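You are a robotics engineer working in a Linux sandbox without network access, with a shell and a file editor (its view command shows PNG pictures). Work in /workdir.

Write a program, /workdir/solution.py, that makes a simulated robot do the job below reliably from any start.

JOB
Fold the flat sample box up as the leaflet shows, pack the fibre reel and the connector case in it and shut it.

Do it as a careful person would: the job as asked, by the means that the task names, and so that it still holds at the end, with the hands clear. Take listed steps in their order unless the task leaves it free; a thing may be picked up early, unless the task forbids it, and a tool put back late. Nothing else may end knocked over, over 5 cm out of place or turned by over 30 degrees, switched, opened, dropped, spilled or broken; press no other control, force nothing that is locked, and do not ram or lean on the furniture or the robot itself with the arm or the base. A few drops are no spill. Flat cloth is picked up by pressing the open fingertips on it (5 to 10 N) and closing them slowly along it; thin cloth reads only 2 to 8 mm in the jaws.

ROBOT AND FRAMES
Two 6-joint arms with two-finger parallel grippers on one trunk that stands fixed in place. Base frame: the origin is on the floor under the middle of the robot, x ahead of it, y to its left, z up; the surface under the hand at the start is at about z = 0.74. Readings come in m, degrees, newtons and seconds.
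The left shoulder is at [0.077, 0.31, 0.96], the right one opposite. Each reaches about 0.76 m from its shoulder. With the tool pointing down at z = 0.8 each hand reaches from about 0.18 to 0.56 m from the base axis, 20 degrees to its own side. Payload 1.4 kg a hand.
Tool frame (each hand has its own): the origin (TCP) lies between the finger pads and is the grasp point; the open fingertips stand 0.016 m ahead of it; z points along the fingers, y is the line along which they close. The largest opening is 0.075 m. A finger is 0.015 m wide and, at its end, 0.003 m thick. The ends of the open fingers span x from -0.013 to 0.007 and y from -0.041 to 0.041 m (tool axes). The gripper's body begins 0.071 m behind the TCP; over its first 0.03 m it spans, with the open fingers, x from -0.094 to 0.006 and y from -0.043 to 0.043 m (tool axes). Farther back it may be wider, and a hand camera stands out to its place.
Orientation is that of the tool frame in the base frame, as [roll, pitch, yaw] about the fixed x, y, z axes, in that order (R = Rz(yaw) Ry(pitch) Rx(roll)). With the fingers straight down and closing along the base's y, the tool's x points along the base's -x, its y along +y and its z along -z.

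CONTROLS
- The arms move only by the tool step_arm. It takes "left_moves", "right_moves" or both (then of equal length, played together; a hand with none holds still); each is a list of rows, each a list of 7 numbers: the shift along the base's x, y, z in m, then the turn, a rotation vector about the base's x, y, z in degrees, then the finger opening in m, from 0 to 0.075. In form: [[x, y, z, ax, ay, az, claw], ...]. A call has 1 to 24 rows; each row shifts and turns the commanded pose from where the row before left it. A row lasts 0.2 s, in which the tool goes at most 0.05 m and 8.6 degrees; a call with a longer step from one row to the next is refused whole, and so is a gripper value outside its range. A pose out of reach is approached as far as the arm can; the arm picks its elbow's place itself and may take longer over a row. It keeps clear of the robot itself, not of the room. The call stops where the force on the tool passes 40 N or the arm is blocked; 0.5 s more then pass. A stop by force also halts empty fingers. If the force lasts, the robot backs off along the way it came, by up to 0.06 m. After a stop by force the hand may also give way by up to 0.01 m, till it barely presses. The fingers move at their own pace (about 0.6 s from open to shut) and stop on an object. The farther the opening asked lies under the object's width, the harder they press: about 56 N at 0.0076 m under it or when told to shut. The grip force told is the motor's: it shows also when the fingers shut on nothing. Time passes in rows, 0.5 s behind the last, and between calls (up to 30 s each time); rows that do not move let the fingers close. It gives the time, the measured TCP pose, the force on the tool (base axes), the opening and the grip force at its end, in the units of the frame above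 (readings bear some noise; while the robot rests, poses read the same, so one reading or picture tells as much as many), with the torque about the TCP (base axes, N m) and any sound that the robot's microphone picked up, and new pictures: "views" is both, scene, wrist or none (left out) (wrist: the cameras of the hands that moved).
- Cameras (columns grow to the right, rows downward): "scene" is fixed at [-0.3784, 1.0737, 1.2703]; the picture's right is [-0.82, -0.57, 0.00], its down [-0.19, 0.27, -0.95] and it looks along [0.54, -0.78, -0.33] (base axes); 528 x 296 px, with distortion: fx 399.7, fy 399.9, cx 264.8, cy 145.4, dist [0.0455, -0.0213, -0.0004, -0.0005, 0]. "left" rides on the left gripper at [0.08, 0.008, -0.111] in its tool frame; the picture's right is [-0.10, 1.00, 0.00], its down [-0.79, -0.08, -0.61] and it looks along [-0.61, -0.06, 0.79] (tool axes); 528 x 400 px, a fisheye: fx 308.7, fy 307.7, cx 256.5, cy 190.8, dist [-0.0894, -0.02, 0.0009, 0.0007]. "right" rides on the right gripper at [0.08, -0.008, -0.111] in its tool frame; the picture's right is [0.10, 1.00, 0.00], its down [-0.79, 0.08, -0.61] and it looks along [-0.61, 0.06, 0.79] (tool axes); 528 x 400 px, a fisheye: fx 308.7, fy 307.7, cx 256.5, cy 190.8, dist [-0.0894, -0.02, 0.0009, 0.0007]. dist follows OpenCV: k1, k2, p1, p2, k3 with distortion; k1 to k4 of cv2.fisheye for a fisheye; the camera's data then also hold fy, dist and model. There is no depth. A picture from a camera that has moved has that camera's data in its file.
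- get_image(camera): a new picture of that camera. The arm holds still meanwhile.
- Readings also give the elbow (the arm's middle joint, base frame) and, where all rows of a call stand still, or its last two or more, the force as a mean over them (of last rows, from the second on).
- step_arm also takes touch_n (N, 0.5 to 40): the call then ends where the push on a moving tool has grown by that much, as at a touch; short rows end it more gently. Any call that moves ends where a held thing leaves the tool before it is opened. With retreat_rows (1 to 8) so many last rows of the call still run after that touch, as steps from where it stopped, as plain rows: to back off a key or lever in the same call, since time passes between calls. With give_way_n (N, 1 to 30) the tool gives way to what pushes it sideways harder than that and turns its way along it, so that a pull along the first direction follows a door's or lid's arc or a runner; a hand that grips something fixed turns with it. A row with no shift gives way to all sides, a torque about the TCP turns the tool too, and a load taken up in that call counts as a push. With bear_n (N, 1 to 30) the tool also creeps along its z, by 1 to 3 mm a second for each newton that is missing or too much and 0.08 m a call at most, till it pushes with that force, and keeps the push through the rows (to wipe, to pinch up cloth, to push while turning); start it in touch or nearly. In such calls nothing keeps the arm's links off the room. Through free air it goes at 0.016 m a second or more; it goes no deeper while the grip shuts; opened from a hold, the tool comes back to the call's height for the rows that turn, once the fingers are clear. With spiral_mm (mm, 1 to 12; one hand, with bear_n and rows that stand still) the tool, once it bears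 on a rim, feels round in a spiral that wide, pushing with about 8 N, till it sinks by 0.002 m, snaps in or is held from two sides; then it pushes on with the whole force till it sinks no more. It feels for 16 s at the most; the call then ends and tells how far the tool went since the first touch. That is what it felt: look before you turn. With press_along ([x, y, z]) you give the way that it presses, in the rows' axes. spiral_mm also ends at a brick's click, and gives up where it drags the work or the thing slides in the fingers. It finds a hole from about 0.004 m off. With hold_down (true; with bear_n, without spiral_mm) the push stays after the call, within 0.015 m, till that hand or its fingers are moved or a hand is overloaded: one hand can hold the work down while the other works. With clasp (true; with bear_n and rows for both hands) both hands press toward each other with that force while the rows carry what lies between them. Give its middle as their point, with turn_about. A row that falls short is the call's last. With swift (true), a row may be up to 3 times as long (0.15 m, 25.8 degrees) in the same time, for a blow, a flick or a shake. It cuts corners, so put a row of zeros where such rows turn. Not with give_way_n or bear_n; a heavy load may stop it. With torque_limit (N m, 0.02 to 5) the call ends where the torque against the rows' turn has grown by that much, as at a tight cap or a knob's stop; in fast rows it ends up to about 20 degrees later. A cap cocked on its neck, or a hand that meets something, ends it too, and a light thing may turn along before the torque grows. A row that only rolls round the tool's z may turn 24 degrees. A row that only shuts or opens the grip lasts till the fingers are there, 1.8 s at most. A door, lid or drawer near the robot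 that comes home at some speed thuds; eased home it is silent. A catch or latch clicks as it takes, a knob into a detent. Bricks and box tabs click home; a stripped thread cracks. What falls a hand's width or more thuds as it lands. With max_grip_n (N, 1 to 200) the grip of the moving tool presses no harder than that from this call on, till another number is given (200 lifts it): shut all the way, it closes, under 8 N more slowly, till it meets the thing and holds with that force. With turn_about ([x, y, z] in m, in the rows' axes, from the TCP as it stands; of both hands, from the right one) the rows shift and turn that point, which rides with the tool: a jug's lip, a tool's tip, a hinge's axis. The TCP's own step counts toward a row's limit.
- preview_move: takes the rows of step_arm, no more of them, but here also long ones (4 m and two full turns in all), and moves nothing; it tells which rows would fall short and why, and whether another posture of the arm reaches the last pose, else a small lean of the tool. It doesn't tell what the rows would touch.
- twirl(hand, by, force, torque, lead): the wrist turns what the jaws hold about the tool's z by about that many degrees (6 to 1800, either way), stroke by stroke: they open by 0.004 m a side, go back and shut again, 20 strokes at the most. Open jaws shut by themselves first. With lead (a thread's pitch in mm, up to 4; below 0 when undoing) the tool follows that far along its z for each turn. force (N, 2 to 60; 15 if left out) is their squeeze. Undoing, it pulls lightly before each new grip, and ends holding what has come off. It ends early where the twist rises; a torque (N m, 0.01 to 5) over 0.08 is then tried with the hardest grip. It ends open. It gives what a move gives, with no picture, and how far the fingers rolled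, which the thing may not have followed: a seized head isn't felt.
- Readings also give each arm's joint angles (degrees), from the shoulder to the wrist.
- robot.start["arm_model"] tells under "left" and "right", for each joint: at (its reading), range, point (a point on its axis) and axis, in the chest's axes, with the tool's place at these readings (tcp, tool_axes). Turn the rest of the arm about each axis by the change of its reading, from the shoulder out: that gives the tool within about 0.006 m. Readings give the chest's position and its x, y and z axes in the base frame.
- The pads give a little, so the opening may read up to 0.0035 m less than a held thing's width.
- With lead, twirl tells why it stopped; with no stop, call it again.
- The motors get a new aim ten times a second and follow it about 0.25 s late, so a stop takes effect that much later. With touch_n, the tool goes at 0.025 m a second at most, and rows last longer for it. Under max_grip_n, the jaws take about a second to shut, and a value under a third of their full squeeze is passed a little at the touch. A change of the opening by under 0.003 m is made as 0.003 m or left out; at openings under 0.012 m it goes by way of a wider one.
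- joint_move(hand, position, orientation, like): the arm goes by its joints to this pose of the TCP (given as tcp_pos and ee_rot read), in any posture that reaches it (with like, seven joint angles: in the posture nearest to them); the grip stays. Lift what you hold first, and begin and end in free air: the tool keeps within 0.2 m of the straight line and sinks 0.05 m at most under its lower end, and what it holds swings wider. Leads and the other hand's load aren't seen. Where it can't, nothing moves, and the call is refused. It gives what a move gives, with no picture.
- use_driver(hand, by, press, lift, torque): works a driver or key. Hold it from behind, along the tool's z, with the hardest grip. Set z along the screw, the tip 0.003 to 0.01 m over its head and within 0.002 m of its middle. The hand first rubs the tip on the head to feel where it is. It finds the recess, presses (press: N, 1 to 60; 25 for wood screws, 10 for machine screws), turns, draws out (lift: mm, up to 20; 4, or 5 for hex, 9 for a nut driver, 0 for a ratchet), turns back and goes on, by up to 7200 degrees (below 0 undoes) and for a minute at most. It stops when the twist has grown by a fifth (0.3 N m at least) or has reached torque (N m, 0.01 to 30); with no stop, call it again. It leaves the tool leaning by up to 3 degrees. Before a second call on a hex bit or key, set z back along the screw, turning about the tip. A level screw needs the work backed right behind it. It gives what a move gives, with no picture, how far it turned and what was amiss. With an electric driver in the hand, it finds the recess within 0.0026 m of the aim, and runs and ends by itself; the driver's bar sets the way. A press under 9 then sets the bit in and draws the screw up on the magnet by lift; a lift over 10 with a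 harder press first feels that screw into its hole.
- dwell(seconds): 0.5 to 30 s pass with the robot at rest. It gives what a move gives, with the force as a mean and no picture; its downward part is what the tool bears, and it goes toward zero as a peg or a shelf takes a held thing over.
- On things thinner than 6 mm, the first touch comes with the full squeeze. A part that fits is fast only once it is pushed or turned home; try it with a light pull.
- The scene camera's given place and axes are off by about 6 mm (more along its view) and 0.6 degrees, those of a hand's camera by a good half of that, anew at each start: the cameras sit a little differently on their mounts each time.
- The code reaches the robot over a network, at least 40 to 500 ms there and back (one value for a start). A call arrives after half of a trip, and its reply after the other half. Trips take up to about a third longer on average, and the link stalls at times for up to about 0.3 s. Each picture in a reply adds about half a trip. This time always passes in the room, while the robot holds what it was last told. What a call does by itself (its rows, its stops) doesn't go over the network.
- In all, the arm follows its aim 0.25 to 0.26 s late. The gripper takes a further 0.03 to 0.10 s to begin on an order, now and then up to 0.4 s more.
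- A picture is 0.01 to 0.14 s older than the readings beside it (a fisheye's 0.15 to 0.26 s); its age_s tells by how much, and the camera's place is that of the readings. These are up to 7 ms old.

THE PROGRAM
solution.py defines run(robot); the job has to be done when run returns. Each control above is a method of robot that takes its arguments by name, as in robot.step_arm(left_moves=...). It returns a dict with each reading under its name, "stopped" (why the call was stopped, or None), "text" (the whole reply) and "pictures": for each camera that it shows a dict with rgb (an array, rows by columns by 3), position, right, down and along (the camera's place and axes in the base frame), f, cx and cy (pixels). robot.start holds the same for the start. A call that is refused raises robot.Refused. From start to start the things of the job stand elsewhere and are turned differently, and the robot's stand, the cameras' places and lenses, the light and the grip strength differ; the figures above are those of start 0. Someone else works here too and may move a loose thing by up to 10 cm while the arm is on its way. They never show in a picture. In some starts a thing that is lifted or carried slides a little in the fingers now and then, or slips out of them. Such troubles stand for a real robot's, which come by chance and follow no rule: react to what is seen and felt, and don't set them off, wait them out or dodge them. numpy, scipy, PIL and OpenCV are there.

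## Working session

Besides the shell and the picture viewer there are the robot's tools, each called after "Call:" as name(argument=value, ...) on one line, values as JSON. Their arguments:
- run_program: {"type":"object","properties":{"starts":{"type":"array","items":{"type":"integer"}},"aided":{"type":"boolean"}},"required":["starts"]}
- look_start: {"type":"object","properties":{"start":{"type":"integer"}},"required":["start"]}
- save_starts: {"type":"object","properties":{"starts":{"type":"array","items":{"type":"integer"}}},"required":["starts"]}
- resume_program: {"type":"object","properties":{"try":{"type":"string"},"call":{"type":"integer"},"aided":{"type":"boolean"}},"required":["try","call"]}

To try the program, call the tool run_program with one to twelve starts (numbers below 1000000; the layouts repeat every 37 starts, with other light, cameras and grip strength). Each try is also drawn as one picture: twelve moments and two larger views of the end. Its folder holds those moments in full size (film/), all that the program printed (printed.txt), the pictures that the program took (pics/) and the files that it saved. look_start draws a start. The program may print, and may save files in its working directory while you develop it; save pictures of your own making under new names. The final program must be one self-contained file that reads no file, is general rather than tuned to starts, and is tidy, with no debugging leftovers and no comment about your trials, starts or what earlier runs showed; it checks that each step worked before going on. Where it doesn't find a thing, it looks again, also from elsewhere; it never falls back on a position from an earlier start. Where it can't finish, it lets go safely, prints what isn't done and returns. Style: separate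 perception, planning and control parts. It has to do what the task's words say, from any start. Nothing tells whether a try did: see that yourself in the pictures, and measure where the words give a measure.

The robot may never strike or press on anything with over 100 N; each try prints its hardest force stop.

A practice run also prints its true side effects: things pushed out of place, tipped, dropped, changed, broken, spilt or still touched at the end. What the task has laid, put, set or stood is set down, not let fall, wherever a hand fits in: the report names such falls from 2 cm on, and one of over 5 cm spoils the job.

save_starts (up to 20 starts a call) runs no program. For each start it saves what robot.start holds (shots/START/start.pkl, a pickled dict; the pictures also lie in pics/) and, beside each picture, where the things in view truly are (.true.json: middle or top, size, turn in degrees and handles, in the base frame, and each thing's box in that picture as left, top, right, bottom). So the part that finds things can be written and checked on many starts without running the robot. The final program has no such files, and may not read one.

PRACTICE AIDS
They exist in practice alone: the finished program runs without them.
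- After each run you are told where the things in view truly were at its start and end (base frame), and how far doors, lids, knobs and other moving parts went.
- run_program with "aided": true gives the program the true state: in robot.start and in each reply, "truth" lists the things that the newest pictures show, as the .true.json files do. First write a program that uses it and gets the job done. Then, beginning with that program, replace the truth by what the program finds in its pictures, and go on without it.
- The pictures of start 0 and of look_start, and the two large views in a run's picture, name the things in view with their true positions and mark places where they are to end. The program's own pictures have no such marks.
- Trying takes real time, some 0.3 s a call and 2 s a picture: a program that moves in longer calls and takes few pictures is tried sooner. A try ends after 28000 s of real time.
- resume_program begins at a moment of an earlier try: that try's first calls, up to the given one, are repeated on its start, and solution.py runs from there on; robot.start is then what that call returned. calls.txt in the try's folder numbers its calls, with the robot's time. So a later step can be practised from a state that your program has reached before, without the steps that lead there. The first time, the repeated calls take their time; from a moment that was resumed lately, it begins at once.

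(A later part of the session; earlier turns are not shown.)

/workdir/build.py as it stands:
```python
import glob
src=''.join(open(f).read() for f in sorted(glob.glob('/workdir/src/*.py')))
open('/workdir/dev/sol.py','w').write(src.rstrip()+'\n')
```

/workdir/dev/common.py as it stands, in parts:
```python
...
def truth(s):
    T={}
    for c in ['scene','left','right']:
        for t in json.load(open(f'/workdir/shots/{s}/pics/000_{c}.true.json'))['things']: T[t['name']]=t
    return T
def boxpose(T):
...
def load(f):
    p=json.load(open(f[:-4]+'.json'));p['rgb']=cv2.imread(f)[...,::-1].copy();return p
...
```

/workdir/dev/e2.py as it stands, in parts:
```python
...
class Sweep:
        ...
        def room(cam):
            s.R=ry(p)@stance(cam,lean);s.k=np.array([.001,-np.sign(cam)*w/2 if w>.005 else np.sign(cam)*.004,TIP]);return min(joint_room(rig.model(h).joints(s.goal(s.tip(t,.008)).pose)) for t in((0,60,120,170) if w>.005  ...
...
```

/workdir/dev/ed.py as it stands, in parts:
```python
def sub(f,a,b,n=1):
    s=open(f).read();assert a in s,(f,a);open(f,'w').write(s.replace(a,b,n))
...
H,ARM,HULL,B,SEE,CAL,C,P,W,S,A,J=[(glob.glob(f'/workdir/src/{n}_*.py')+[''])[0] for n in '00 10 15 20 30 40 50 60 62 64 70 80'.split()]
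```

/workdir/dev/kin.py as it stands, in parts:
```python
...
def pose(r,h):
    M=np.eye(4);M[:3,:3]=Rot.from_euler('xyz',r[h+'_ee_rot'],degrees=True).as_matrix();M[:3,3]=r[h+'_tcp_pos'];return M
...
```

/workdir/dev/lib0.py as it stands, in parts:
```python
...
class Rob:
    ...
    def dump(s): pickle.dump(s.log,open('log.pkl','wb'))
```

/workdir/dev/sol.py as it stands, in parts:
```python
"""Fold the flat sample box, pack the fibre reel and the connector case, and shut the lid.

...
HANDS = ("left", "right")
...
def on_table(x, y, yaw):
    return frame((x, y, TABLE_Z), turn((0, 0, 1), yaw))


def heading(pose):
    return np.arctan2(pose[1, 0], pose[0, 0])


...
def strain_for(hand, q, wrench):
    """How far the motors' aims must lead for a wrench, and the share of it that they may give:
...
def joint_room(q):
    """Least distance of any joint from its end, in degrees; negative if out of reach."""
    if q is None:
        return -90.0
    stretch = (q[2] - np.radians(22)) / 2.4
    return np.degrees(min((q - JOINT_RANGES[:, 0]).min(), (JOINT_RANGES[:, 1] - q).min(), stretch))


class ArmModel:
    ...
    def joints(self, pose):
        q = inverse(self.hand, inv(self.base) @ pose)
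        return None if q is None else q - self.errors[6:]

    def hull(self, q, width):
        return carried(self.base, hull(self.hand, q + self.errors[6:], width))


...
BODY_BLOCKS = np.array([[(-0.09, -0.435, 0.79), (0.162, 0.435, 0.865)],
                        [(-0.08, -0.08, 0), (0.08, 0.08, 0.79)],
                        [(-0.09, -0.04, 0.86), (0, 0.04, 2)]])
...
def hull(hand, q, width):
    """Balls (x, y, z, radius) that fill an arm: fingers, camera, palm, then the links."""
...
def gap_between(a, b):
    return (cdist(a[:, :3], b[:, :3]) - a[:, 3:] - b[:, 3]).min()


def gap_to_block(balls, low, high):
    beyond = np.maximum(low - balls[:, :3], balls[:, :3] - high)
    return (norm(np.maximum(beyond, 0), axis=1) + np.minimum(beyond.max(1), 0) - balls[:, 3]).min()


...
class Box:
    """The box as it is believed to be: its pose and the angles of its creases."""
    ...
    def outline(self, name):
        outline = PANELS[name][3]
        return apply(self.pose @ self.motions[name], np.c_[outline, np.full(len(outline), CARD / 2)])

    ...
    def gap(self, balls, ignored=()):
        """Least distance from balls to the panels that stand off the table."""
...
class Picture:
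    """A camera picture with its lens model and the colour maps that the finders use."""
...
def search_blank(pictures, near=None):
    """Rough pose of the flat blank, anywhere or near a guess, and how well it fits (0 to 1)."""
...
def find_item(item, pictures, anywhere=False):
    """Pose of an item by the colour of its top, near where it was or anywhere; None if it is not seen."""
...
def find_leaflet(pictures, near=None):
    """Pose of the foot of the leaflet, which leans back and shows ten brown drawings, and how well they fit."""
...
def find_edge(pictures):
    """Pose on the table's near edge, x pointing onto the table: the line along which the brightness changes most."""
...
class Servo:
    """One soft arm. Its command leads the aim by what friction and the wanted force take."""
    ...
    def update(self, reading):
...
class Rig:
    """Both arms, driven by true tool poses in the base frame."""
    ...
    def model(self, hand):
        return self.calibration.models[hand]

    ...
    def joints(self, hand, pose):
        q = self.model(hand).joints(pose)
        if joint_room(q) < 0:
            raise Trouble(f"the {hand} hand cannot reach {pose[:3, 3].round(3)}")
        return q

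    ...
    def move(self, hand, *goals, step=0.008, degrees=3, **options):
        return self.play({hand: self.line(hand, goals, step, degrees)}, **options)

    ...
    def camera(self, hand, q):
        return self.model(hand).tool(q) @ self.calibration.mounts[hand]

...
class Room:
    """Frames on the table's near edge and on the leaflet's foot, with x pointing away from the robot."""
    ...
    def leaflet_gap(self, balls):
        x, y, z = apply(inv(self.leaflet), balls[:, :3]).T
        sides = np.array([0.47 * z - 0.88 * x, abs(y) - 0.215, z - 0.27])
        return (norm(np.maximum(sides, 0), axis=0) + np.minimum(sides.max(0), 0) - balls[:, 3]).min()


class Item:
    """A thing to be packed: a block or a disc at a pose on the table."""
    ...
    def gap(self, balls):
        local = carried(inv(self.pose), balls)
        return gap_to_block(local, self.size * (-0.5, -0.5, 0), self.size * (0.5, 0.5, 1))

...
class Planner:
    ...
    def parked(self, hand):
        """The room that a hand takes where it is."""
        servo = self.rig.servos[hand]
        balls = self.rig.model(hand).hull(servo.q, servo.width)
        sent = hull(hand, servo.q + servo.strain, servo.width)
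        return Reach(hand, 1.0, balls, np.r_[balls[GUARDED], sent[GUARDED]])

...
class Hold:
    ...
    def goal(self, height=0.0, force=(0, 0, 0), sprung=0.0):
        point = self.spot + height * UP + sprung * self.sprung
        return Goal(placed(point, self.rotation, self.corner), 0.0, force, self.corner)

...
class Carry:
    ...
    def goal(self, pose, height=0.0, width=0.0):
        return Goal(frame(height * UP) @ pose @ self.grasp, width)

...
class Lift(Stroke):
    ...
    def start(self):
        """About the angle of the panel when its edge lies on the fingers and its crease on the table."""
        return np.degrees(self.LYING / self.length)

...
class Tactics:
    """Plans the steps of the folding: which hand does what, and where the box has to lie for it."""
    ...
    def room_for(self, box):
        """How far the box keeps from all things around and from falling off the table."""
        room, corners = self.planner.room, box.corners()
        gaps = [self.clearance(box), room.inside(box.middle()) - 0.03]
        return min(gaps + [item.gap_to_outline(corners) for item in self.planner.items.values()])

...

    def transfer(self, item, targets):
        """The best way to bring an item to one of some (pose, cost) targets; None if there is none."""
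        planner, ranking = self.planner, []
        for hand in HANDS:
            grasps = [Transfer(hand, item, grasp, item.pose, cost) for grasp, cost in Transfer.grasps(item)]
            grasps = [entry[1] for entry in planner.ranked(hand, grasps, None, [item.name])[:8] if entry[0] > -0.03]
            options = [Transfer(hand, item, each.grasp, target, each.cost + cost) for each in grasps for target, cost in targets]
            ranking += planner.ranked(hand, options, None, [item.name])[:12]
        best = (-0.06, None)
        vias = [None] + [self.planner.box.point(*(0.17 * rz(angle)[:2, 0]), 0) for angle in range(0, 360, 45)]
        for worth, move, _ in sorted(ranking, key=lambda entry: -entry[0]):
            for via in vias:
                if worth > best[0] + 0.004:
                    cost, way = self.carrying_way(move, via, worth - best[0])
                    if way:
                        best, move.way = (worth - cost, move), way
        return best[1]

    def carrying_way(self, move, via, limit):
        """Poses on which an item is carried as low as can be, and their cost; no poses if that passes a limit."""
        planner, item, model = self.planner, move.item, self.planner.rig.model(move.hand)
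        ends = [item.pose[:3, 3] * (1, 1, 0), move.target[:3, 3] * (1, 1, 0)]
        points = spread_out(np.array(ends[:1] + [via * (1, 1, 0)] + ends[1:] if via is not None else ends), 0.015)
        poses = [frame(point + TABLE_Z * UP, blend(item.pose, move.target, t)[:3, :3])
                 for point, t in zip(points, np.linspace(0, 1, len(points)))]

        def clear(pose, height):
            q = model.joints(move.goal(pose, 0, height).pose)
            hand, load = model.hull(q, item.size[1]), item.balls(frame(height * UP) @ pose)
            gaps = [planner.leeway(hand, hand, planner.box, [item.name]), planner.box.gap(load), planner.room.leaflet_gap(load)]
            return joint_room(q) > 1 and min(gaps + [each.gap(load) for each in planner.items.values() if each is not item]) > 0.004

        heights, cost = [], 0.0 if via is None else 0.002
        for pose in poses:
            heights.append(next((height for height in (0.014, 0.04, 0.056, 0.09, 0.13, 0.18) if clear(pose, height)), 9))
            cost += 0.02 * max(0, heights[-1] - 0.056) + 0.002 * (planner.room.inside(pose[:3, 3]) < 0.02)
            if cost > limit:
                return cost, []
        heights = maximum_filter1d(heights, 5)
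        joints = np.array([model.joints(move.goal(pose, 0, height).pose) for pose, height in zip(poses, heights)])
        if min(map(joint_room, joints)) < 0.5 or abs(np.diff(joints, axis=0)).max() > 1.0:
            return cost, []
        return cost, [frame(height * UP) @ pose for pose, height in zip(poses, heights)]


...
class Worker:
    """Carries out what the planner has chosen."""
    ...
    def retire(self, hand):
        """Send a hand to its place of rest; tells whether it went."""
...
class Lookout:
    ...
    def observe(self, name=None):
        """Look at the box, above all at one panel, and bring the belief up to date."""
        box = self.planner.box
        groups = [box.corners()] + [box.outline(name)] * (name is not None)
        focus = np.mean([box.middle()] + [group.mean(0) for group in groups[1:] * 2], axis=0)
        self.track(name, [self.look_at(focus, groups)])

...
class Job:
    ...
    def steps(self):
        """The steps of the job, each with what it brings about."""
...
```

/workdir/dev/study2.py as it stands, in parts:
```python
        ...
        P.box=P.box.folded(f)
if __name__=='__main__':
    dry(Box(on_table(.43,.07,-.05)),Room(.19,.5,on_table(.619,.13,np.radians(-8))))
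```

```bash
cd /workdir; cat src/30_see.py
```

```text
# ---------------------------------------------------------------------------
# Perception
# ---------------------------------------------------------------------------

class Picture:
    """A camera picture with its lens model and the colour maps that the finders use."""

    def __init__(self, data):
        self.data = {key: data[key] for key in ("model", "dist")}
        u, _, v = np.linalg.svd(np.array([data["right"], data["down"], data["along"]], float).T)
        self.pose = self.told = frame(data["position"], u @ v)
        self.focal = np.array([data["f"], data["fy"]])
        self.centre = np.array([data["cx"], data["cy"]])
        self.rgb = np.asarray(data["rgb"])
        self.hand = self.joints = None
        self.classify()

    def classify(self):
        """Colour maps and masks, judged against the colour of the table."""
        colour = cv2.GaussianBlur(self.rgb.astype(np.float32), (0, 0), 0.6)
        self.grey = colour.mean(-1)
        rows, columns = np.mgrid[:len(colour):4, :colour.shape[1]:4]
        some = colour[::4, ::4][self.shows(np.stack([columns, rows], -1))]
        bright = some[some.mean(1) > 0.7 * np.percentile(some.mean(1), 90)]
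        warm = (bright[:, 0] - bright[:, 2]) / bright.sum(1)
        colour /= np.median(bright[abs(warm - np.percentile(warm, 15)) < 0.015], axis=0)
        self.grey = colour.mean(-1)
        self.warmth = (colour[..., 0] - colour[..., 2]) / (colour.sum(-1) + 0.1)
        red, green, blue = np.moveaxis(cv2.GaussianBlur(colour, (0, 0), 0.8), -1, 0)
        self.yellow = (green - blue > 0.2 * (red + green + blue + 0.1)) & (red - green < 0.3 * (red - blue))
        self.blue = blue - red > 0.17 * (red + green + blue + 0.1)
        self.card = (self.warmth > 0.07) & (red - green > 0.2 * (red - blue)) & (self.grey > 0.13) & ~self.yellow
        dark = (self.grey < 0.45) & ~(self.card | self.blue | self.yellow)
        self.plain = ~(dark | self.card | self.blue | self.yellow)
        self.hidden = cv2.morphologyEx(dark.astype(np.uint8), cv2.MORPH_OPEN, np.ones((5, 5)))

    def hide(self, balls):
        """Mark what these balls cover as hidden."""
        local = apply(inv(self.pose), balls[:, :3])
        near = (norm(local, axis=1) > 1.5 * balls[:, 3]) & (local[:, 2] > 0.2 * norm(local, axis=1))
        radii = np.arcsin(balls[near, 3] / norm(local[near], axis=1)) * self.focal[0] * 1.1
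        for (column, row), radius in zip(self.project(local[near]), radii):
            cv2.circle(self.hidden, (int(column), int(row)), int(radius + 2), 1, -1)

    def project(self, points):
        """Pixels of points given in the camera's frame."""
        x, y, z = np.moveaxis(np.asarray(points, float), -1, 0)
        k = self.data["dist"]
        if self.data["model"] == "fisheye":
            radius = np.hypot(x, y) + 1e-12
            angle = np.minimum(np.arctan2(radius, z), 1.35)
            a = angle ** 2
            scale = angle * (1 + a * (k[0] + a * (k[1] + a * (k[2] + a * k[3])))) / radius
        else:
            z = np.maximum(z, 1e-3)
            a = np.minimum((x * x + y * y) / z ** 2, 1.5)
            scale = (1 + a * (k[0] + a * (k[1] + a * k[4]))) / z
        return np.stack([x * scale, y * scale], -1) * self.focal + self.centre

    def rays(self, pixels):
        """Unit rays, in the camera's frame, through pixels."""
        xy = (np.asarray(pixels, float) - self.centre) / self.focal
        bent = norm(xy, axis=-1) + 1e-12
        k, r = self.data["dist"], bent
        fisheye = self.data["model"] == "fisheye"
        last = (k[2], k[3]) if fisheye else (k[4], 0)
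        for _ in range(12):
            a = r * r
            r = bent / (1 + a * (k[0] + a * (k[1] + a * (last[0] + a * last[1]))))
        angle = r if fisheye else np.arctan(r)
        return np.concatenate([xy * (np.sin(angle) / bent)[..., None], np.cos(angle)[..., None]], -1)

    def pixels(self, points):
        """Pixels of points given in the base frame."""
        return self.project(apply(inv(self.pose), points))

    def on_plane(self, pixels, height):
        rays = self.rays(pixels) @ self.pose[:3, :3].T
        eye = self.pose[:3, 3]
        return eye + rays * ((height - eye[2]) / np.minimum(rays[..., 2], -1e-3))[..., None]

    def shows(self, pixels, margin=4):
        rows, columns = self.grey.shape
        inside = (pixels > margin).all(-1) & (pixels < (columns - margin, rows - margin)).all(-1)
        if self.data["model"] == "fisheye":
            inside &= norm((pixels - self.centre) / self.focal, axis=-1) < 0.86
        return inside

    @staticmethod
    def sample(image, pixels):
        return map_coordinates(image, [pixels[..., 1], pixels[..., 0]], order=1, mode="nearest")


def along_segments(segments, step=0.004, trim=0.003):
    """Points along segments, with the segments' directions."""
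    points, directions = [], []
    for a, b in segments:
        a, b = np.asarray(a, float), np.asarray(b, float)
        length = norm(b - a)
        if length > 2 * trim:
            for distance in np.linspace(trim, length - trim, max(2, int(length / step))):
                points.append(a + (b - a) * distance / length)
                directions.append((b - a) / length)
    return np.array(points), np.array(directions)


def search_across(picture, image, view, points, directions, reach, kind, least):
    """Look across projected model lines for a falling edge or a dark line.

    Returns the pixels found, the normals along which they were sought and a mask of hits.
    """
    pixels = picture.project(apply(view, points))
    tangents = picture.project(apply(view, points + 0.0005 * directions)) - pixels
    tangents /= norm(tangents, axis=1, keepdims=True) + 1e-12
    normals = tangents[:, ::-1] * (-1, 1)
    half = 10 if kind == "line" else 5
    offsets = np.arange(-4 * reach - half, 4 * reach + half + 1) / 4
    probes = pixels[:, None] + normals[:, None] * offsets[:, None]
    profile = sum(picture.sample(image, probes + side * tangents[:, None]) for side in (-1.2, 0, 1.2)) / 3
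    before, after = profile[:, :-2 * half], profile[:, 2 * half:]
    score = (before + after) / 2 - profile[:, half:-half] if kind == "line" else before - after
    best, peak = score.argmax(1), score.max(1)
    hit = picture.shows(pixels) & (peak > least) & (best > 0) & (best < score.shape[1] - 1)
    weight = np.clip(score - 0.7 * peak[:, None], 0, None)
    weight *= abs(np.arange(score.shape[1]) - best[:, None]) < 7
    shift = (weight * offsets[half:-half]).sum(1) / (weight.sum(1) + 1e-12)
    return pixels + normals * shift[:, None], normals, hit


FINGER_OUTLINE = np.array([[7.08, 21.64, -48.11], [6.76, 7.28, -12.74], [6.71, 2.47, 14.7],
                           [5.95, 0, 14.46], [-4.3, 0, 14.42], [-17.4, 0, -0.38],
                           [-36.35, 1.17, -22.04]]) / 1000


def find_camera_mount(pictures, nominal):
    """Pose of a hand's camera in its tool frame, from the outline of the open fingers."""
    segments = []
    for side in (1, -1):
        corners = ((FINGER_OUTLINE + (0, OPEN / 2, 0)) * (1, side, 1))[::-side]
        segments += zip(corners[:-1], corners[1:])
    points, directions = along_segments(segments, 0.003, 0.001)
    change = np.zeros(6)

    def view(x):
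        return inv(nominal @ from_vector(x))

    for reach in (22, 8, 3):
        found = [search_across(p, p.grey, view(change), points, directions, reach, "edge", 0.08)
                 for p in pictures]

        def misfit(x):
            pixels = pictures[0].project(apply(view(x), points))
            errors = [((pixels - seen) * normals).sum(1) * hit for seen, normals, hit in found]
            return np.r_[np.concatenate(errors) * 10 / reach, x[:3] / 0.005, x[3:] / 0.006]

        change = least_squares(misfit, change, loss="soft_l1", x_scale=0.001).x
    return nominal @ from_vector(change)


def _blank_lines():
    """The flat blank's outer edge and its creases, as points with directions."""
    half = [(0, -168), (29, -168), (31, -170.8), (63, -170.8), (65, -168), (81.3, -168),
            (83.5, -129), (89.5, -129), (117, -129), (127.5, -107), (127.5, -74), (129.5, -73),
            (129.5, 73), (127.5, 74), (127.5, 103), (117, 124), (89.5, 124), (85, 125.5),
            (92, 129), (102, 138), (110.5, 149.5), (117.2, 163), (117.2, 243.5), (83, 255.7),
            (82.2, 262), (78.5, 262.6), (65, 297.5), (0, 297.5)]
    ring = np.array([(x, y, 3) for x, y in half + [(-x, y) for x, y in half[-2:0:-1]]]) / 1000
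    creases = [((-0.078, y), (0.078, y)) for y in (HALF_Y, LID_Y, FLAP_Y)]
    for s in (1, -1):
        creases += [((s * HALF_X, -0.07), (s * HALF_X, 0.07)), ((s * WING_X, 0.13), (s * WING_X, 0.25))]
        creases += [((s * 0.092, y), (s * 0.125, y)) for y in (-EAR_Y, EAR_Y)]
    creases = [[(*end, CARD) for end in crease] for crease in creases]
    return ring, along_segments(zip(ring, np.roll(ring, -1, 0))), along_segments(creases)


BLANK_RING, BLANK_EDGE, BLANK_CREASES = _blank_lines()


def plan_view(pictures, mask, middle, span, cell, height):
    """Votes on a square grid over the table: 1 where a mask is set, -1 where anything else is in sight.
    Returns the votes and the place of the first cell."""
    steps = np.arange(-span, span, cell)
    grid = np.stack(np.meshgrid(middle[0] + steps, middle[1] + steps, [height], indexing="ij"), -1)[:, :, 0]
    votes, views = np.zeros((2, *grid.shape[:2]), np.float32)
    for picture in pictures:
        pixels = picture.pixels(grid)
        seen = picture.shows(pixels) * (1 - picture.sample(picture.hidden.astype(np.float32), pixels))
        seen /= norm(grid - picture.pose[:3, 3], axis=-1) ** 2
        votes += seen * (2 * picture.sample(getattr(picture, mask).astype(np.float32), pixels) - 1)
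        views += seen
    return votes / (views + 0.1), grid[0, 0, :2]


def match_shape(view, cell, outline, yaws, rim, ignored=None):
    """The pose in which an outline fits a plan view best, and how well (0 to 1)."""
    votes, first = view
    half, best = int((norm(outline, axis=1).max() + rim) / cell) + 1, (None, -1)

    def filled(points, yaw):
        corners = (points @ turn(UP, yaw)[:2, :2].T / cell + half)[:, ::-1]
        return cv2.fillPoly(np.zeros((2 * half + 1,) * 2, np.uint8), [np.round(16 * corners).astype(np.int32)], 1, shift=4)

    for yaw in yaws:
        shape = filled(outline, yaw)
        around = cv2.dilate(shape, cv2.getStructuringElement(cv2.MORPH_ELLIPSE, (2 * int(rim / cell) + 1,) * 2)) - shape
        if ignored is not None:
            shape -= filled(ignored, yaw)
        template = np.float32(shape / shape.sum() - around / around.sum()) / 2
        score = cv2.matchTemplate(votes, template, cv2.TM_CCORR)
        index = np.unravel_index(score.argmax(), score.shape)
        if score[index] > best[1]:
            best = on_table(*(first + cell * (np.array(index) + half)), yaw), score[index]
    return best


def search_blank(pictures, near=None):
    """Rough pose of the flat blank, anywhere or near a guess, and how well it fits (0 to 1)."""
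    if near is None:
        middle, span, yaws = (0.45, 0.15), 0.68, np.radians(np.arange(0, 360, 3))
    else:
        middle, span, yaws = near[:2, 3], 0.41, heading(near) + np.radians(np.arange(-12, 13, 1.5))
    return match_shape(plan_view(pictures, "card", middle, span, 0.004, TABLE_Z + CARD), 0.004, BLANK_RING[:, :2], yaws, 0.035)


def find_item(item, pictures, anywhere=False):
    """Pose of an item by the colour of its top, near where it was or anywhere; None if it is not seen."""
    if item.name == "reel":
        angles = np.radians(np.arange(0, 360, 10))
        mask, outline, label, yaws = "yellow", 0.0255 * np.c_[np.cos(angles), np.sin(angles)], None, [0]
    else:
        outline = item.size[:2] / 2 * np.array([(1, 1), (-1, 1), (-1, -1), (1, -1)])
        mask, label, yaws = "blue", 0.68 * outline, np.radians(np.arange(0, 180, 6))
    top = item.pose[2, 3] + item.size[2] - 0.002
    middle, span = ((0.45, -0.1), 0.55) if anywhere else (item.pose[:2, 3], 0.19)
    pose, _ = match_shape(plan_view(pictures, mask, middle, span, 0.003, top), 0.003, outline, yaws, 0.018, label)
    yaws = heading(pose) + np.radians(np.arange(-6, 7, 1.5) if len(yaws) > 1 else yaws)
    pose, score = match_shape(plan_view(pictures, mask, pose[:2, 3], 0.068, 0.001, top), 0.001, outline, yaws, 0.008, label)
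    return frame((0, 0, item.pose[2, 3] - TABLE_Z)) @ pose if score > 0.5 else None


def find_leaflet(pictures, near=None):
    """Pose of the foot of the leaflet, which leans back and shows ten brown drawings, and how well they fit."""
    drawings = [(u, v, 0.045) for v in (0.222, 0.14) for u in (-0.15, -0.05, 0.05, 0.15)] + [(u, 0.055, 0.07) for u in (-0.1, 0.1)]
    sheet = np.array([[(u + du * wide, v + dv) for du, dv in ((0, 0), (1, 0.035), (-1, 0.035), (1, -0.035), (-1, -0.035))]
                      for u, v, wide in drawings])
    points = np.stack([0.454 * sheet[..., 1], sheet[..., 0], 0.891 * sheet[..., 1]], -1)
    middle, spans, step = ((0.65, 0.1), (0.17, 0.4), 0.01) if near is None else (near[:2, 3], (0.07, 0.07), 0.005)
    places = np.array(list(product(*(np.arange(m - s, m + s, step) for m, s in zip(middle, spans)), [0])))
    maps = [cv2.GaussianBlur(picture.warmth, (0, 0), 0.008 * picture.focal[0] / norm(picture.pose[:2, 3] - middle))
            for picture in pictures]
    best = (None, -1)
    for yaw in np.radians(np.arange(-36, 37, 4)):
        scores = 0
        for picture, image in zip(pictures, maps):
            pixels = picture.pixels(apply(on_table(0, 0, yaw), points) + places[:, None, None])
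            warmth = picture.sample(image, pixels)
            contrast = np.clip(warmth[..., 0] - warmth[..., 1:].mean(-1), 0, 0.2) * (warmth[..., 1:].max(-1) < 0.09)
            scores += np.sqrt(contrast * picture.shows(pixels).all(-1)).mean(-1) / len(pictures)
        if scores.max() > best[1]:
            best = on_table(*places[scores.argmax(), :2], yaw), scores.max()
    return best


def find_edge(pictures):
    """Pose on the table's near edge, x pointing onto the table: the line along which the brightness changes most."""
    across, along = np.arange(0.08, 0.42, 0.003), np.arange(-0.45, 0.45, 0.015)
    grid = np.stack(np.meshgrid(across, along, [0], indexing="ij"), -1)[:, :, 0]
    best = (None, -1)
    clear = [cv2.erode(np.uint8(p.plain & (p.hidden == 0)), np.ones((13, 13))) for p in pictures]
    for yaw in np.radians(np.arange(-4, 4.1, 1)):
        scores = 0
        for picture, free in zip(pictures, clear):
            pixels = picture.pixels(apply(on_table(0, 0, yaw), grid))
            seen = picture.shows(pixels) & (picture.sample(free, pixels) > 0)
            grey = picture.sample(picture.grey, pixels)
            rise = (grey[3:-1] - grey[1:-3]) - (grey[4:] - grey[:-4]) / 4
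            scores += abs((np.clip(rise, -0.04, 0.04) * seen[2:-2]).sum(1))
        if scores.max() > best[1]:
            best = on_table(0, 0, yaw) @ frame((across[2 + scores.argmax()], 0, 0)), scores.max()
    return best


def fit_blank(picture, rough):
    """Pose of the camera in the flat blank's frame and the root of its information matrix.

    Returns None if too little of the blank is seen or it does not fit.
    """
    hidden = cv2.dilate(picture.hidden, np.ones((7, 7))).astype(np.float32)
    view = inv(picture.pose) @ rough
    for reach in (12, 9, 6, 4, 3, 2):
        parts = [(BLANK_EDGE, picture.warmth, "edge", 0.035, 0.6)]
        if reach < 5:
            parts.append((BLANK_CREASES, picture.grey, "line", 0.011, 1.0))
        found, sought = [], 0
        for (points, directions), image, kind, least, weight in parts:
            seen, normals, hit = search_across(picture, image, view, points, directions, reach, kind, least)
            free = picture.shows(seen) & (picture.sample(hidden, seen) == 0)
            hit &= free
            sought += free.sum()
            found.append((points[hit], seen[hit], normals[hit] * weight))
        points, seen, normals = (np.concatenate(column) for column in zip(*found))
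        if len(points) < 80:
            return None

        def misfit(x):
            return ((picture.project(apply(view @ from_vector(x), points)) - seen) * normals).sum(1)

        fit = least_squares(misfit, np.zeros(6), loss="soft_l1", f_scale=reach / 8, x_scale=0.002)
        view = view @ from_vector(fit.x)
    if len(points) < 0.7 * sought or np.median(abs(fit.fun)) > 0.4:
        return None
    spread = inv(fit.jac.T @ fit.jac / 1.0 ** 2) + np.diag([0.0004] * 3 + [0.002] * 3) ** 2
    return inv(view), np.linalg.cholesky(inv(spread)).T
```

```bash
cd /workdir; cat > dev/paper.py <<'EOF'
"""ideal robot: finds planning failures. usage: paper.py [-v] starts..."""
import sys,os,pickle,time,traceback;sys.path.insert(0,'/workdir/dev')
os.environ['OMP_NUM_THREADS']=os.environ['OPENBLAS_NUM_THREADS']='1'
import numpy as np,sol,common
from sol import *
from dj import fmt
np.set_printoptions(suppress=True,linewidth=200,precision=3)
V='-v' in sys.argv
def layout(n):
    f=f'/tmp/lay{n}.pkl'
    if not os.path.exists(f):
        st=pickle.load(open(f'/workdir/shots/{n}/start.pkl','rb'));T=common.truth(n)
        P={k:Picture(v) for k,v in st['pictures'].items()}
        edge=find_edge([P['left'],P['right']])[0];leaf=find_leaflet([P['scene']])[0]
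        it={}
        for k,w in(('reel','fibre reel'),('case','connector case')):
            if w in T: it[k]=on_table(*T[w]['centre'][:2],np.radians(T[w]['yaw']))
            else: it[k]=find_item(Item(k,on_table(.45,-.2,0)),list(P.values()),True);print(n,'no truth for',k,it[k] is not None)
        box=common.boxpose(T) if 'flat sample box' in T else search_blank(list(P.values()))[0]
        pickle.dump((st,edge,leaf,it,box),open(f,'wb'))
    return pickle.load(open(f,'rb'))
class Bot:
    def __init__(s,st): s.start=st
    def dwell(s,seconds): pass
class Pic:
    pass
LOG=[];S={}
def play(s,tracks,**o):
    S['rows']+=max(map(len,tracks.values()));S['calls']+=1
    pl=S['job'].planner
    n=max(map(len,tracks.values()))
    for i in list(range(0,n,3))+[n-1]:
        for h,t in tracks.items():
            q,w,wr=t[min(i,len(t)-1)];v=s.servos[h];v.aim=v.q=q;v.width=w;v.wrench=wr;v.strain=strain_for(h,q,wr)[0]
        P={h:pl.parked(h) for h in HANDS}
        g={'arms':gap_between(P['left'].balls,P['right'].balls),'guard':gap_between(P['left'].sent,P['right'].sent)-.012}
        for h in tracks:
            g['leaf']=min(g.get('leaf',1),pl.room.leaflet_gap(P[h].balls));g['body']=min(g.get('body',1),min(gap_to_block(P[h].sent,*b) for b in BODY_BLOCKS)-.01)
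            g['item']=min([g.get('item',1)]+[it.gap(P[h].balls)+.003 for it in pl.items.values() if it is not S.get('item')])
        for k,x in g.items():
            if x<0: S['hits'][S['step'],k]=min(S['hits'].get((S['step'],k),0),round(1000*x))
    s.clicks+=1
    return True
Rig.play=play
Rig.width=lambda s,h:max(s.servos[h].width,S['item'].size[1] if S.get('item') and S.get('held') else .003)
Rig.settle=lambda s,*a,**k:None
Servo.learn=lambda s:None
def look(s,h):
    p=Pic();p.hand=h;p.pose=s.camera(h,s.servos[h].q);return p
Rig.look=look
Lookout.track=lambda s,*a:None
sol.find_item=lambda item,p,anywhere=False:S['items'][item.name] if anywhere else item.pose
sol.plan_view=lambda *a:(np.ones((200,200),np.float32),np.array([.15,-.67]))
_tr=Worker.transfer
def tr(s,m):
    S['item']=m.item;S['held']=True
    try: return _tr(s,m)
    finally: S['item']=None
Worker.transfer=tr
def note(s,*w):
    if w[0] in('plan','position','transfer'):
        if V: print('  ',*map(fmt,w))
        if w[0]=='plan': S['worst']=min(S['worst'],w[2])
        if w[0]=='position' and w[2] is not None: S['moves']+=1
        if w[0]=='transfer' and w[4]>60: S['high']=max(S.get('high',0),round(w[4]))
Worker.note=note
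def make(n):
    st,edge,leaf,it,box=layout(n);job=Job(Bot(st));pl=job.planner;pl.room=Room(edge,leaf);pl.box=Box(box)
    S.clear();S.update(job=job,rows=0,calls=0,hits={},items=it,step=0)
    for v in job.rig.servos.values(): v.strain=np.zeros(6)
    for h in HANDS: job.worker.retire(h)
    S['hits']={}
    return job
def one(n,upto=99):
    job=make(n);out=[];c0=time.process_time();b=job.box.pose;r=job.planner.room
    head=f"{n}: {b[0,3]:.2f},{b[1,3]:.2f},{np.degrees(heading(b)):.0f} e{r.edge[0,3]:.2f} L{r.leaflet[0,3]:.2f},{r.leaflet[1,3]:.2f} |"
    for i,(name,f) in enumerate(job.steps()):
        if i==0: continue
        if i>upto: break
        S.update(step=i,worst=99,moves=0)
        if V: print('==',i,name)
        try: f()
        except Trouble as e:
            out.append(f'FAIL {i} {e}');
            if V: traceback.print_exc(limit=-4)
            break
        except Exception as e: out.append(f'CRASH {i} '+traceback.format_exc(limit=-1)[35:].replace('\n',' ')[:200]);break
        if S['worst']<5 or S['moves']: out.append(f"{i}:{'m'*S['moves']}"+(f"{S['worst']:.0f}" if S['worst']<5 else ''))
    print(head,*out,f"| {S['calls']}c {S['rows']//5}s cpu{time.process_time()-c0:.0f}",*[f'{k[1]}{k[0]}:{v}' for k,v in S['hits'].items()],f"high{S['high']}" if 'high' in S else '',flush=True)
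    return job
if __name__=='__main__':
    A=[a for a in sys.argv[1:] if a[0]!='-'];upto=next((int(a[2:]) for a in sys.argv if a[:2]=='-u'),99)
    N=[int(a) for a in A] or range(37)
    if len(N)==1: one(N[0],upto)
    else:
        from multiprocessing import Pool
        Pool(2).starmap(one,[(n,upto) for n in N],1)
EOF
cd dev; cat > /tmp/e.py <<'EOF'
from ed import *
L='/workdir/src/75_look.py'
sub(L,"[box.outline(name)] * (name is not None)","([box.outline(name)] if name else [])")
EOF
cat ed.py; echo "L='/workdir/src/75_look.py'" >> ed.py; python3 /tmp/e.py 2>&1 || PYTHONPATH=. python3 /tmp/e.py; cd ..; python3 build.py; time python3 dev/paper.py -u1
```

```text
def sub(f,a,b,n=1):
    s=open(f).read();assert a in s,(f,a);open(f,'w').write(s.replace(a,b,n))
def cut(f,a,b,new=''):
    s=open(f).read();i=s.index(a);j=s.index(b,i);open(f,'w').write(s[:i]+new+s[j:])
import glob
H,ARM,HULL,B,SEE,CAL,C,P,W,S,A,J=[(glob.glob(f'/workdir/src/{n}_*.py')+[''])[0] for n in '00 10 15 20 30 40 50 60 62 64 70 80'.split()]
Traceback (most recent call last):
  File "/tmp/e.py", line 1, in <module>
    from ed import *
ModuleNotFoundError: No module named 'ed'
1: 0.43,0.07,-3 e0.21 L0.64,0.14 | | 18c 37s cpu1 
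0: 0.42,0.16,4 e0.26 L0.60,-0.03 | | 18c 36s cpu1 
2: 0.38,0.11,-11 e0.25 L0.59,0.15 | | 18c 39s cpu1 
3: 0.35,0.07,168 e0.17 L0.57,-0.03 | CRASH 1   File "/workdir/dev/sol.py", line 214, in hull     return carried(self.base, hull(self.hand, q + self.errors[6:], width))                                               ~~^~~~~~~~~~~~~~~~~ TypeError:  | 10c 20s cpu1 
5: 0.51,0.14,16 e0.31 L0.74,0.20 | CRASH 1   File "/workdir/dev/sol.py", line 214, in hull     return carried(self.base, hull(self.hand, q + self.errors[6:], width))                                               ~~^~~~~~~~~~~~~~~~~ TypeError:  | 2c 4s cpu0 
4: 0.47,0.18,-160 e0.32 L0.76,0.05 | CRASH 1   File "/workdir/dev/sol.py", line 214, in hull     return carried(self.base, hull(self.hand, q + self.errors[6:], width))                                               ~~^~~~~~~~~~~~~~~~~ TypeError:  | 2c 4s cpu1 
6: 0.42,0.29,-171 e0.17 L0.62,0.13 | | 18c 46s cpu1 
7: 0.38,0.24,13 e0.20 L0.55,0.24 | CRASH 1   File "/workdir/dev/sol.py", line 214, in hull     return carried(self.base, hull(self.hand, q + self.errors[6:], width))                                               ~~^~~~~~~~~~~~~~~~~ TypeError:  | 10c 19s cpu1 
8: 0.47,0.07,24 e0.27 L0.70,-0.04 | FAIL 1 the reel is out of reach | 10c 17s cpu0 
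9: 0.51,0.18,168 e0.26 L0.69,-0.03 | | 18c 41s cpu1 
10: 0.51,0.27,142 e0.33 L0.72,0.20 | FAIL 1 the reel is out of reach | 10c 19s cpu0 
12: 0.42,0.02,152 e0.27 L0.69,0.09 | | 10c 22s cpu0 
11: 0.42,0.16,161 e0.27 L0.68,0.13 | CRASH 1   File "/workdir/dev/sol.py", line 214, in hull     return carried(self.base, hull(self.hand, q + self.errors[6:], width))                                               ~~^~~~~~~~~~~~~~~~~ TypeError:  | 10c 22s cpu1 
14: 0.50,0.24,-156 e0.33 L0.77,0.15 | FAIL 1 the case is out of reach | 2c 3s cpu0 
13: 0.39,0.14,-164 e0.22 L0.63,-0.02 | | 18c 35s cpu1 
16: 0.41,0.13,31 e0.34 L0.66,0.08 | CRASH 1   File "/workdir/dev/sol.py", line 214, in hull     return carried(self.base, hull(self.hand, q + self.errors[6:], width))                                               ~~^~~~~~~~~~~~~~~~~ TypeError:  | 2c 5s cpu0 
15: 0.37,0.23,-32 e0.19 L0.63,-0.07 | | 18c 39s cpu1 
18: 0.40,0.05,11 e0.23 L0.58,0.17 | CRASH 1   File "/workdir/dev/sol.py", line 214, in hull     return carried(self.base, hull(self.hand, q + self.errors[6:], width))                                               ~~^~~~~~~~~~~~~~~~~ TypeError:  | 2c 5s cpu0 
17: 0.47,0.13,-21 e0.27 L0.75,0.16 | FAIL 1 the reel is out of reach | 10c 21s cpu1 
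20: 0.45,0.18,132 e0.27 L0.70,0.18 | FAIL 1 the reel is out of reach | 10c 22s cpu0 
19: 0.48,0.02,-39 e0.30 L0.76,0.06 | FAIL 1 the reel is out of reach | 10c 23s cpu0 
21: 0.51,0.23,23 e0.32 L0.76,0.21 | CRASH 1   File "/workdir/dev/sol.py", line 214, in hull     return carried(self.base, hull(self.hand, q + self.errors[6:], width))                                               ~~^~~~~~~~~~~~~~~~~ TypeError:  | 2c 4s cpu0 
22: 0.48,0.09,3 e0.25 L0.71,-0.02 | | 18c 34s cpu1 
23: 0.43,0.20,8 e0.22 L0.59,0.17 | CRASH 1   File "/workdir/dev/sol.py", line 214, in hull     return carried(self.base, hull(self.hand, q + self.errors[6:], width))                                               ~~^~~~~~~~~~~~~~~~~ TypeError:  | 10c 21s cpu1 
24: 0.34,0.26,170 e0.41 L0.61,0.04 | FAIL 1 the reel is out of reach | 10c 23s cpu0 
26: 0.43,0.16,-18 e0.24 L0.61,0.10 | CRASH 1   File "/workdir/dev/sol.py", line 214, in hull     return carried(self.base, hull(self.hand, q + self.errors[6:], width))                                               ~~^~~~~~~~~~~~~~~~~ TypeError:  | 2c 6s cpu0 
25: 0.41,0.15,-173 e0.29 L0.70,0.17 | FAIL 1 the case is out of reach | 10c 20s cpu1 
27: 0.49,0.12,164 e0.37 L0.69,0.01 | FAIL 1 the reel is out of reach | 10c 18s cpu0 
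28: 0.36,0.31,-162 e0.21 L0.65,0.06 | | 18c 38s cpu1 
29: 0.49,0.23,-167 e0.30 L0.75,0.07 | FAIL 1 the reel is out of reach | 10c 23s cpu0 
31: 0.42,0.21,139 e0.24 L0.67,0.00 | CRASH 1   File "/workdir/dev/sol.py", line 214, in hull     return carried(self.base, hull(self.hand, q + self.errors[6:], width))                                               ~~^~~~~~~~~~~~~~~~~ TypeError:  | 2c 4s cpu0 
30: 0.42,0.35,-178 e0.28 L0.71,0.10 | | 18c 38s cpu1 
32: 0.50,0.10,-15 e0.31 L0.75,0.04 | FAIL 1 the case is out of reach | 10c 22s cpu1 
33: 0.49,0.22,166 e0.21 L0.68,0.21 | CRASH 1   File "/workdir/dev/sol.py", line 214, in hull     return carried(self.base, hull(self.hand, q + self.errors[6:], width))                                               ~~^~~~~~~~~~~~~~~~~ TypeError:  | 2c 3s cpu1 
34: 0.41,0.32,-163 e0.27 L0.72,0.23 | FAIL 1 the reel is out of reach | 10c 21s cpu0 
36: 0.47,0.29,-22 e0.32 L0.77,0.13 | FAIL 1 the reel is out of reach | 10c 20s cpu0 
35: 0.50,0.10,39 e0.27 L0.69,0.07 | | 18c 37s cpu1 
real	0m23.521s
user	0m45.039s
sys	0m0.681s
```

```bash
cd /workdir/dev; export PYTHONPATH=.; python3 - <<'EOF'
from paper import *
for n in range(37):
    st,edge,leaf,it,box=layout(n);T=common.truth(n)
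    o=[k for k in T if 'box' not in k and k not in('fibre reel','connector case','leaflet')]
    d=lambda p:np.hypot(p[0]-.06,p[1]+.3)
    print(n,f'e{edge[0,3]:.2f} L{leaf[0,3]:.2f}',*[f"{k[0]}({p[0,3]:.2f},{p[1,3]:.2f},{np.degrees(heading(p)):.0f}) d{d(p[:,3]):.2f}" for k,p in it.items()],*[f"{k[:9]}{np.round(T[k].get('centre',T[k].get('top',[0]))[:2],2)}" for k in o],end='\n')
EOF
sed -n 44,64p ../src/10_arm.py; sed -n 87,115p ../src/10_arm.py
```

```text
def inverse(hand, pose):
    """Joint angles for a tool pose, or None if it is too far away."""
    pose = sided(hand, pose)
    x, _, z, tcp = pose[:3].T
    wrist = tcp - 0.044 * x - 0.1663 * z - (0.06, 0.3, 0.96)
    azimuth = np.arctan2(wrist[1], wrist[0])
    out = np.array([np.cos(azimuth), np.sin(azimuth), 0])
    pitch = np.arctan2(z @ out, z[2]) % (2 * np.pi)
    reach, height = wrist @ out - 0.02 - 0.074 * np.sin(pitch), wrist[2] - 0.074 * np.cos(pitch)
    upper, fore = 0.264, np.hypot(0.06, 0.245)
    cosine = (reach ** 2 + height ** 2 - upper ** 2 - fore ** 2) / (2 * upper * fore)
    if abs(cosine) > 1:
        return None
    bend = np.arccos(cosine)
    shoulder = np.arctan2(reach, height) - np.arctan2(fore * np.sin(bend), upper + fore * cosine)
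    elbow = bend + np.arctan2(0.06, 0.245)
    swing = np.arccos(np.clip(z[0] * out[1] - z[1] * out[0], -1, 1))
    q = np.array([-azimuth, shoulder, elbow, pitch - shoulder - elbow, swing, 0.0])
    q[5] = -heading(forward("left", q).T[:3, :3] @ pose[:3, :3])
    return q

def joint_room(q):
    """Least distance of any joint from its end, in degrees; negative if out of reach."""
    if q is None:
        return -90.0
    stretch = (q[2] - np.radians(22)) / 2.4
    return np.degrees(min((q - JOINT_RANGES[:, 0]).min(), (JOINT_RANGES[:, 1] - q).min(), stretch))


class ArmModel:
    """Where the tool truly is for given motor angles: a shifted base and joint zeros."""

    SPREAD = np.r_[0.012, 0.008, 0.006, 0.005, 0.008, 0.002, np.radians([0.4, 0.5, 0.5, 2.5, 2, 2.5])]

    def __init__(self, hand, errors=np.zeros(12)):
        self.hand, self.errors = hand, errors
        foot = sided(hand, frame(JOINT_POINTS[0]))
        self.base = foot @ from_vector(errors[:6]) @ inv(foot)

    def tool(self, q):
        return self.base @ forward(self.hand, q + self.errors[6:])

    def joints(self, pose):
        q = inverse(self.hand, inv(self.base) @ pose)
        return None if q is None else q - self.errors[6:]

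    def hull(self, q, width):
        return carried(self.base, hull(self.hand, q + self.errors[6:], width))

Traceback (most recent call last):
  File "<stdin>", line 1, in <module>
  File "/workdir/dev/paper.py", line 4, in <module>
    import numpy as np,sol,common
  File "/workdir/dev/sol.py", line 11, in <module>
    import cv2
ModuleNotFoundError: No module named 'cv2'
```

```bash
cd /workdir/dev; cat > /tmp/a.py <<'EOF'
import sys;sys.path.insert(0,'/workdir/dev')
from paper import *
for n in range(37):
    st,edge,leaf,it,box=layout(n);T=common.truth(n)
    o=[k for k in T if 'box' not in k and k not in('fibre reel','connector case','leaflet')]
    d=lambda p:np.hypot(p[0]-.06,p[1]+.3)
    print(n,f'e{edge[0,3]:.2f}',*[f"{k[0]}({p[0,3]:.2f},{p[1,3]:.2f})" +(f"d{d(p[:,3]):.2f},{np.degrees(heading(p)):.0f}" if d(p[:,3])>.52 else '') for k,p in it.items()],*[f"{k[:5]}{np.round(T[k].get('centre',T[k].get('top',[0]))[:2],2)}" for k in o],end=' | ')
EOF
python3 /tmp/a.py
```

```text
0 e0.26 r(0.32,-0.26) c(0.45,-0.26) | 1 e0.21 r(0.48,-0.14) c(0.47,-0.25) | 2 e0.25 r(0.32,-0.18) c(0.57,-0.26) | 3 e0.17 r(0.34,-0.33) c(0.42,-0.29) | 4 e0.32 r(0.54,-0.36) c(0.54,-0.17) | 5 e0.31 r(0.39,-0.12) c(0.48,-0.22) | 6 e0.17 r(0.38,-0.27) c(0.35,-0.13) | 7 e0.20 r(0.39,-0.21) c(0.42,-0.04) | 8 e0.27 r(0.59,-0.23)d0.54,53 c(0.38,-0.29) | 9 e0.26 r(0.60,-0.16)d0.55,-137 c(0.40,-0.23) | 10 e0.33 r(0.47,-0.06) c(0.49,-0.18) | 11 e0.27 r(0.40,-0.22) c(0.55,-0.15) | 12 e0.27 r(0.49,-0.40) c(0.50,-0.30) | 13 e0.22 r(0.43,-0.35) c(0.43,-0.24) | 14 e0.33 r(0.53,-0.12) c(0.71,-0.16)d0.66,-61 | 15 e0.19 r(0.24,-0.31) c(0.50,-0.28) | 16 e0.34 r(0.39,-0.10) c(0.34,-0.22) | 17 e0.27 r(0.36,-0.12) c(0.49,-0.22) | 18 e0.23 r(0.58,-0.19)d0.53,-28 c(0.41,-0.18) | 19 e0.30 r(0.38,-0.15) c(0.48,-0.21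) | 20 e0.27 r(0.46,-0.15) c(0.57,-0.25) | 21 e0.32 r(0.62,0.01)d0.64,109 c(0.52,-0.22) | 22 e0.25 r(0.49,-0.15) c(0.42,-0.37) | 23 e0.22 r(0.35,-0.16) c(0.52,-0.16) | 24 e0.41 r(0.24,-0.12) c(0.46,-0.14) | 25 e0.29 r(0.46,-0.24) c(0.70,-0.12)d0.66,100 | 26 e0.24 r(0.51,-0.08) c(0.36,-0.26) | 27 e0.37 r(0.54,-0.22) c(0.45,-0.26) | 28 e0.21 r(0.37,-0.07) c(0.49,-0.21) | 29 e0.30 r(0.62,-0.11)d0.59,107 c(0.40,-0.23) | 30 e0.28 r(0.36,-0.07) c(0.35,-0.15) | 31 e0.24 r(0.42,-0.10) c(0.54,-0.19) | 32 e0.31 r(0.40,-0.15) c(0.53,-0.12) | 33 e0.21 r(0.29,-0.11) c(0.38,-0.11) | 34 e0.27 r(0.37,-0.03) c(0.53,-0.05)d0.53,70 | 35 e0.27 r(0.42,-0.28) c(0.50,-0.16) | 36 e0.32 r(0.54,0.03)d0.58,101 c(0.46,-0.09) | 
```

```bash
cd /workdir/dev; cat > /tmp/e.py <<'EOF'
import sys;sys.path.insert(0,'/workdir/dev')
from ed import *
sub(S,"""            hand, load = model.hull(q, item.size[1]), item.balls""","""            if joint_room(q) < 1:
                return False
            hand, load = model.hull(q, item.size[1]), item.balls""")
sub(S,"return joint_room(q) > 1 and min(gaps +","return min(gaps +")
sub(S,"""        joints = np.array([model.joints(move.goal(pose, 0, height).pose) for pose, height in zip(poses, heights)])
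        if min(map(joint_room, joints)) < 0.5 or abs(np.diff(joints, axis=0)).max() > 1.0:""","""        joints = [model.joints(move.goal(pose, 0, height).pose) for pose, height in zip(poses, heights)]
        if min(map(joint_room, joints)) < 0.5 or abs(np.diff(joints, axis=0)).max() > 1.0:""")
sub('paper.py',"    st,edge,leaf,it,box=layout(n);job=","    st,edge,leaf,it,box=layout(n);edge[0,3]=min(edge[0,3],box[0,3]-.13,*[p[0,3]-.05 for p in it.values()]);job=")
EOF
python3 /tmp/e.py; cd ..; python3 build.py; cat > /tmp/a.py <<'EOF'
import sys;sys.path.insert(0,'/workdir/dev')
from paper import *
o=Tactics.carrying_way;C=[0]
def cw(s,m,via,limit):
    r=o(s,m,via,limit)
    if via is None and C[0]<12 and m.item.name=='reel': C[0]+=1;print(m.hand,m.item.pose[:2,3],m.target[:2,3],'yaw',np.degrees([heading(m.item.pose),heading(m.target),heading(m.grasp)]).round(),round(limit,3),round(r[0],3),len(r[1]))
    return r
Tactics.carrying_way=cw
one(17,1)
EOF
python3 /tmp/a.py
```

```text
17: 0.47,0.13,-21 e0.27 L0.75,0.16 | FAIL 1 the reel is out of reach | 10c 21s cpu1 
```

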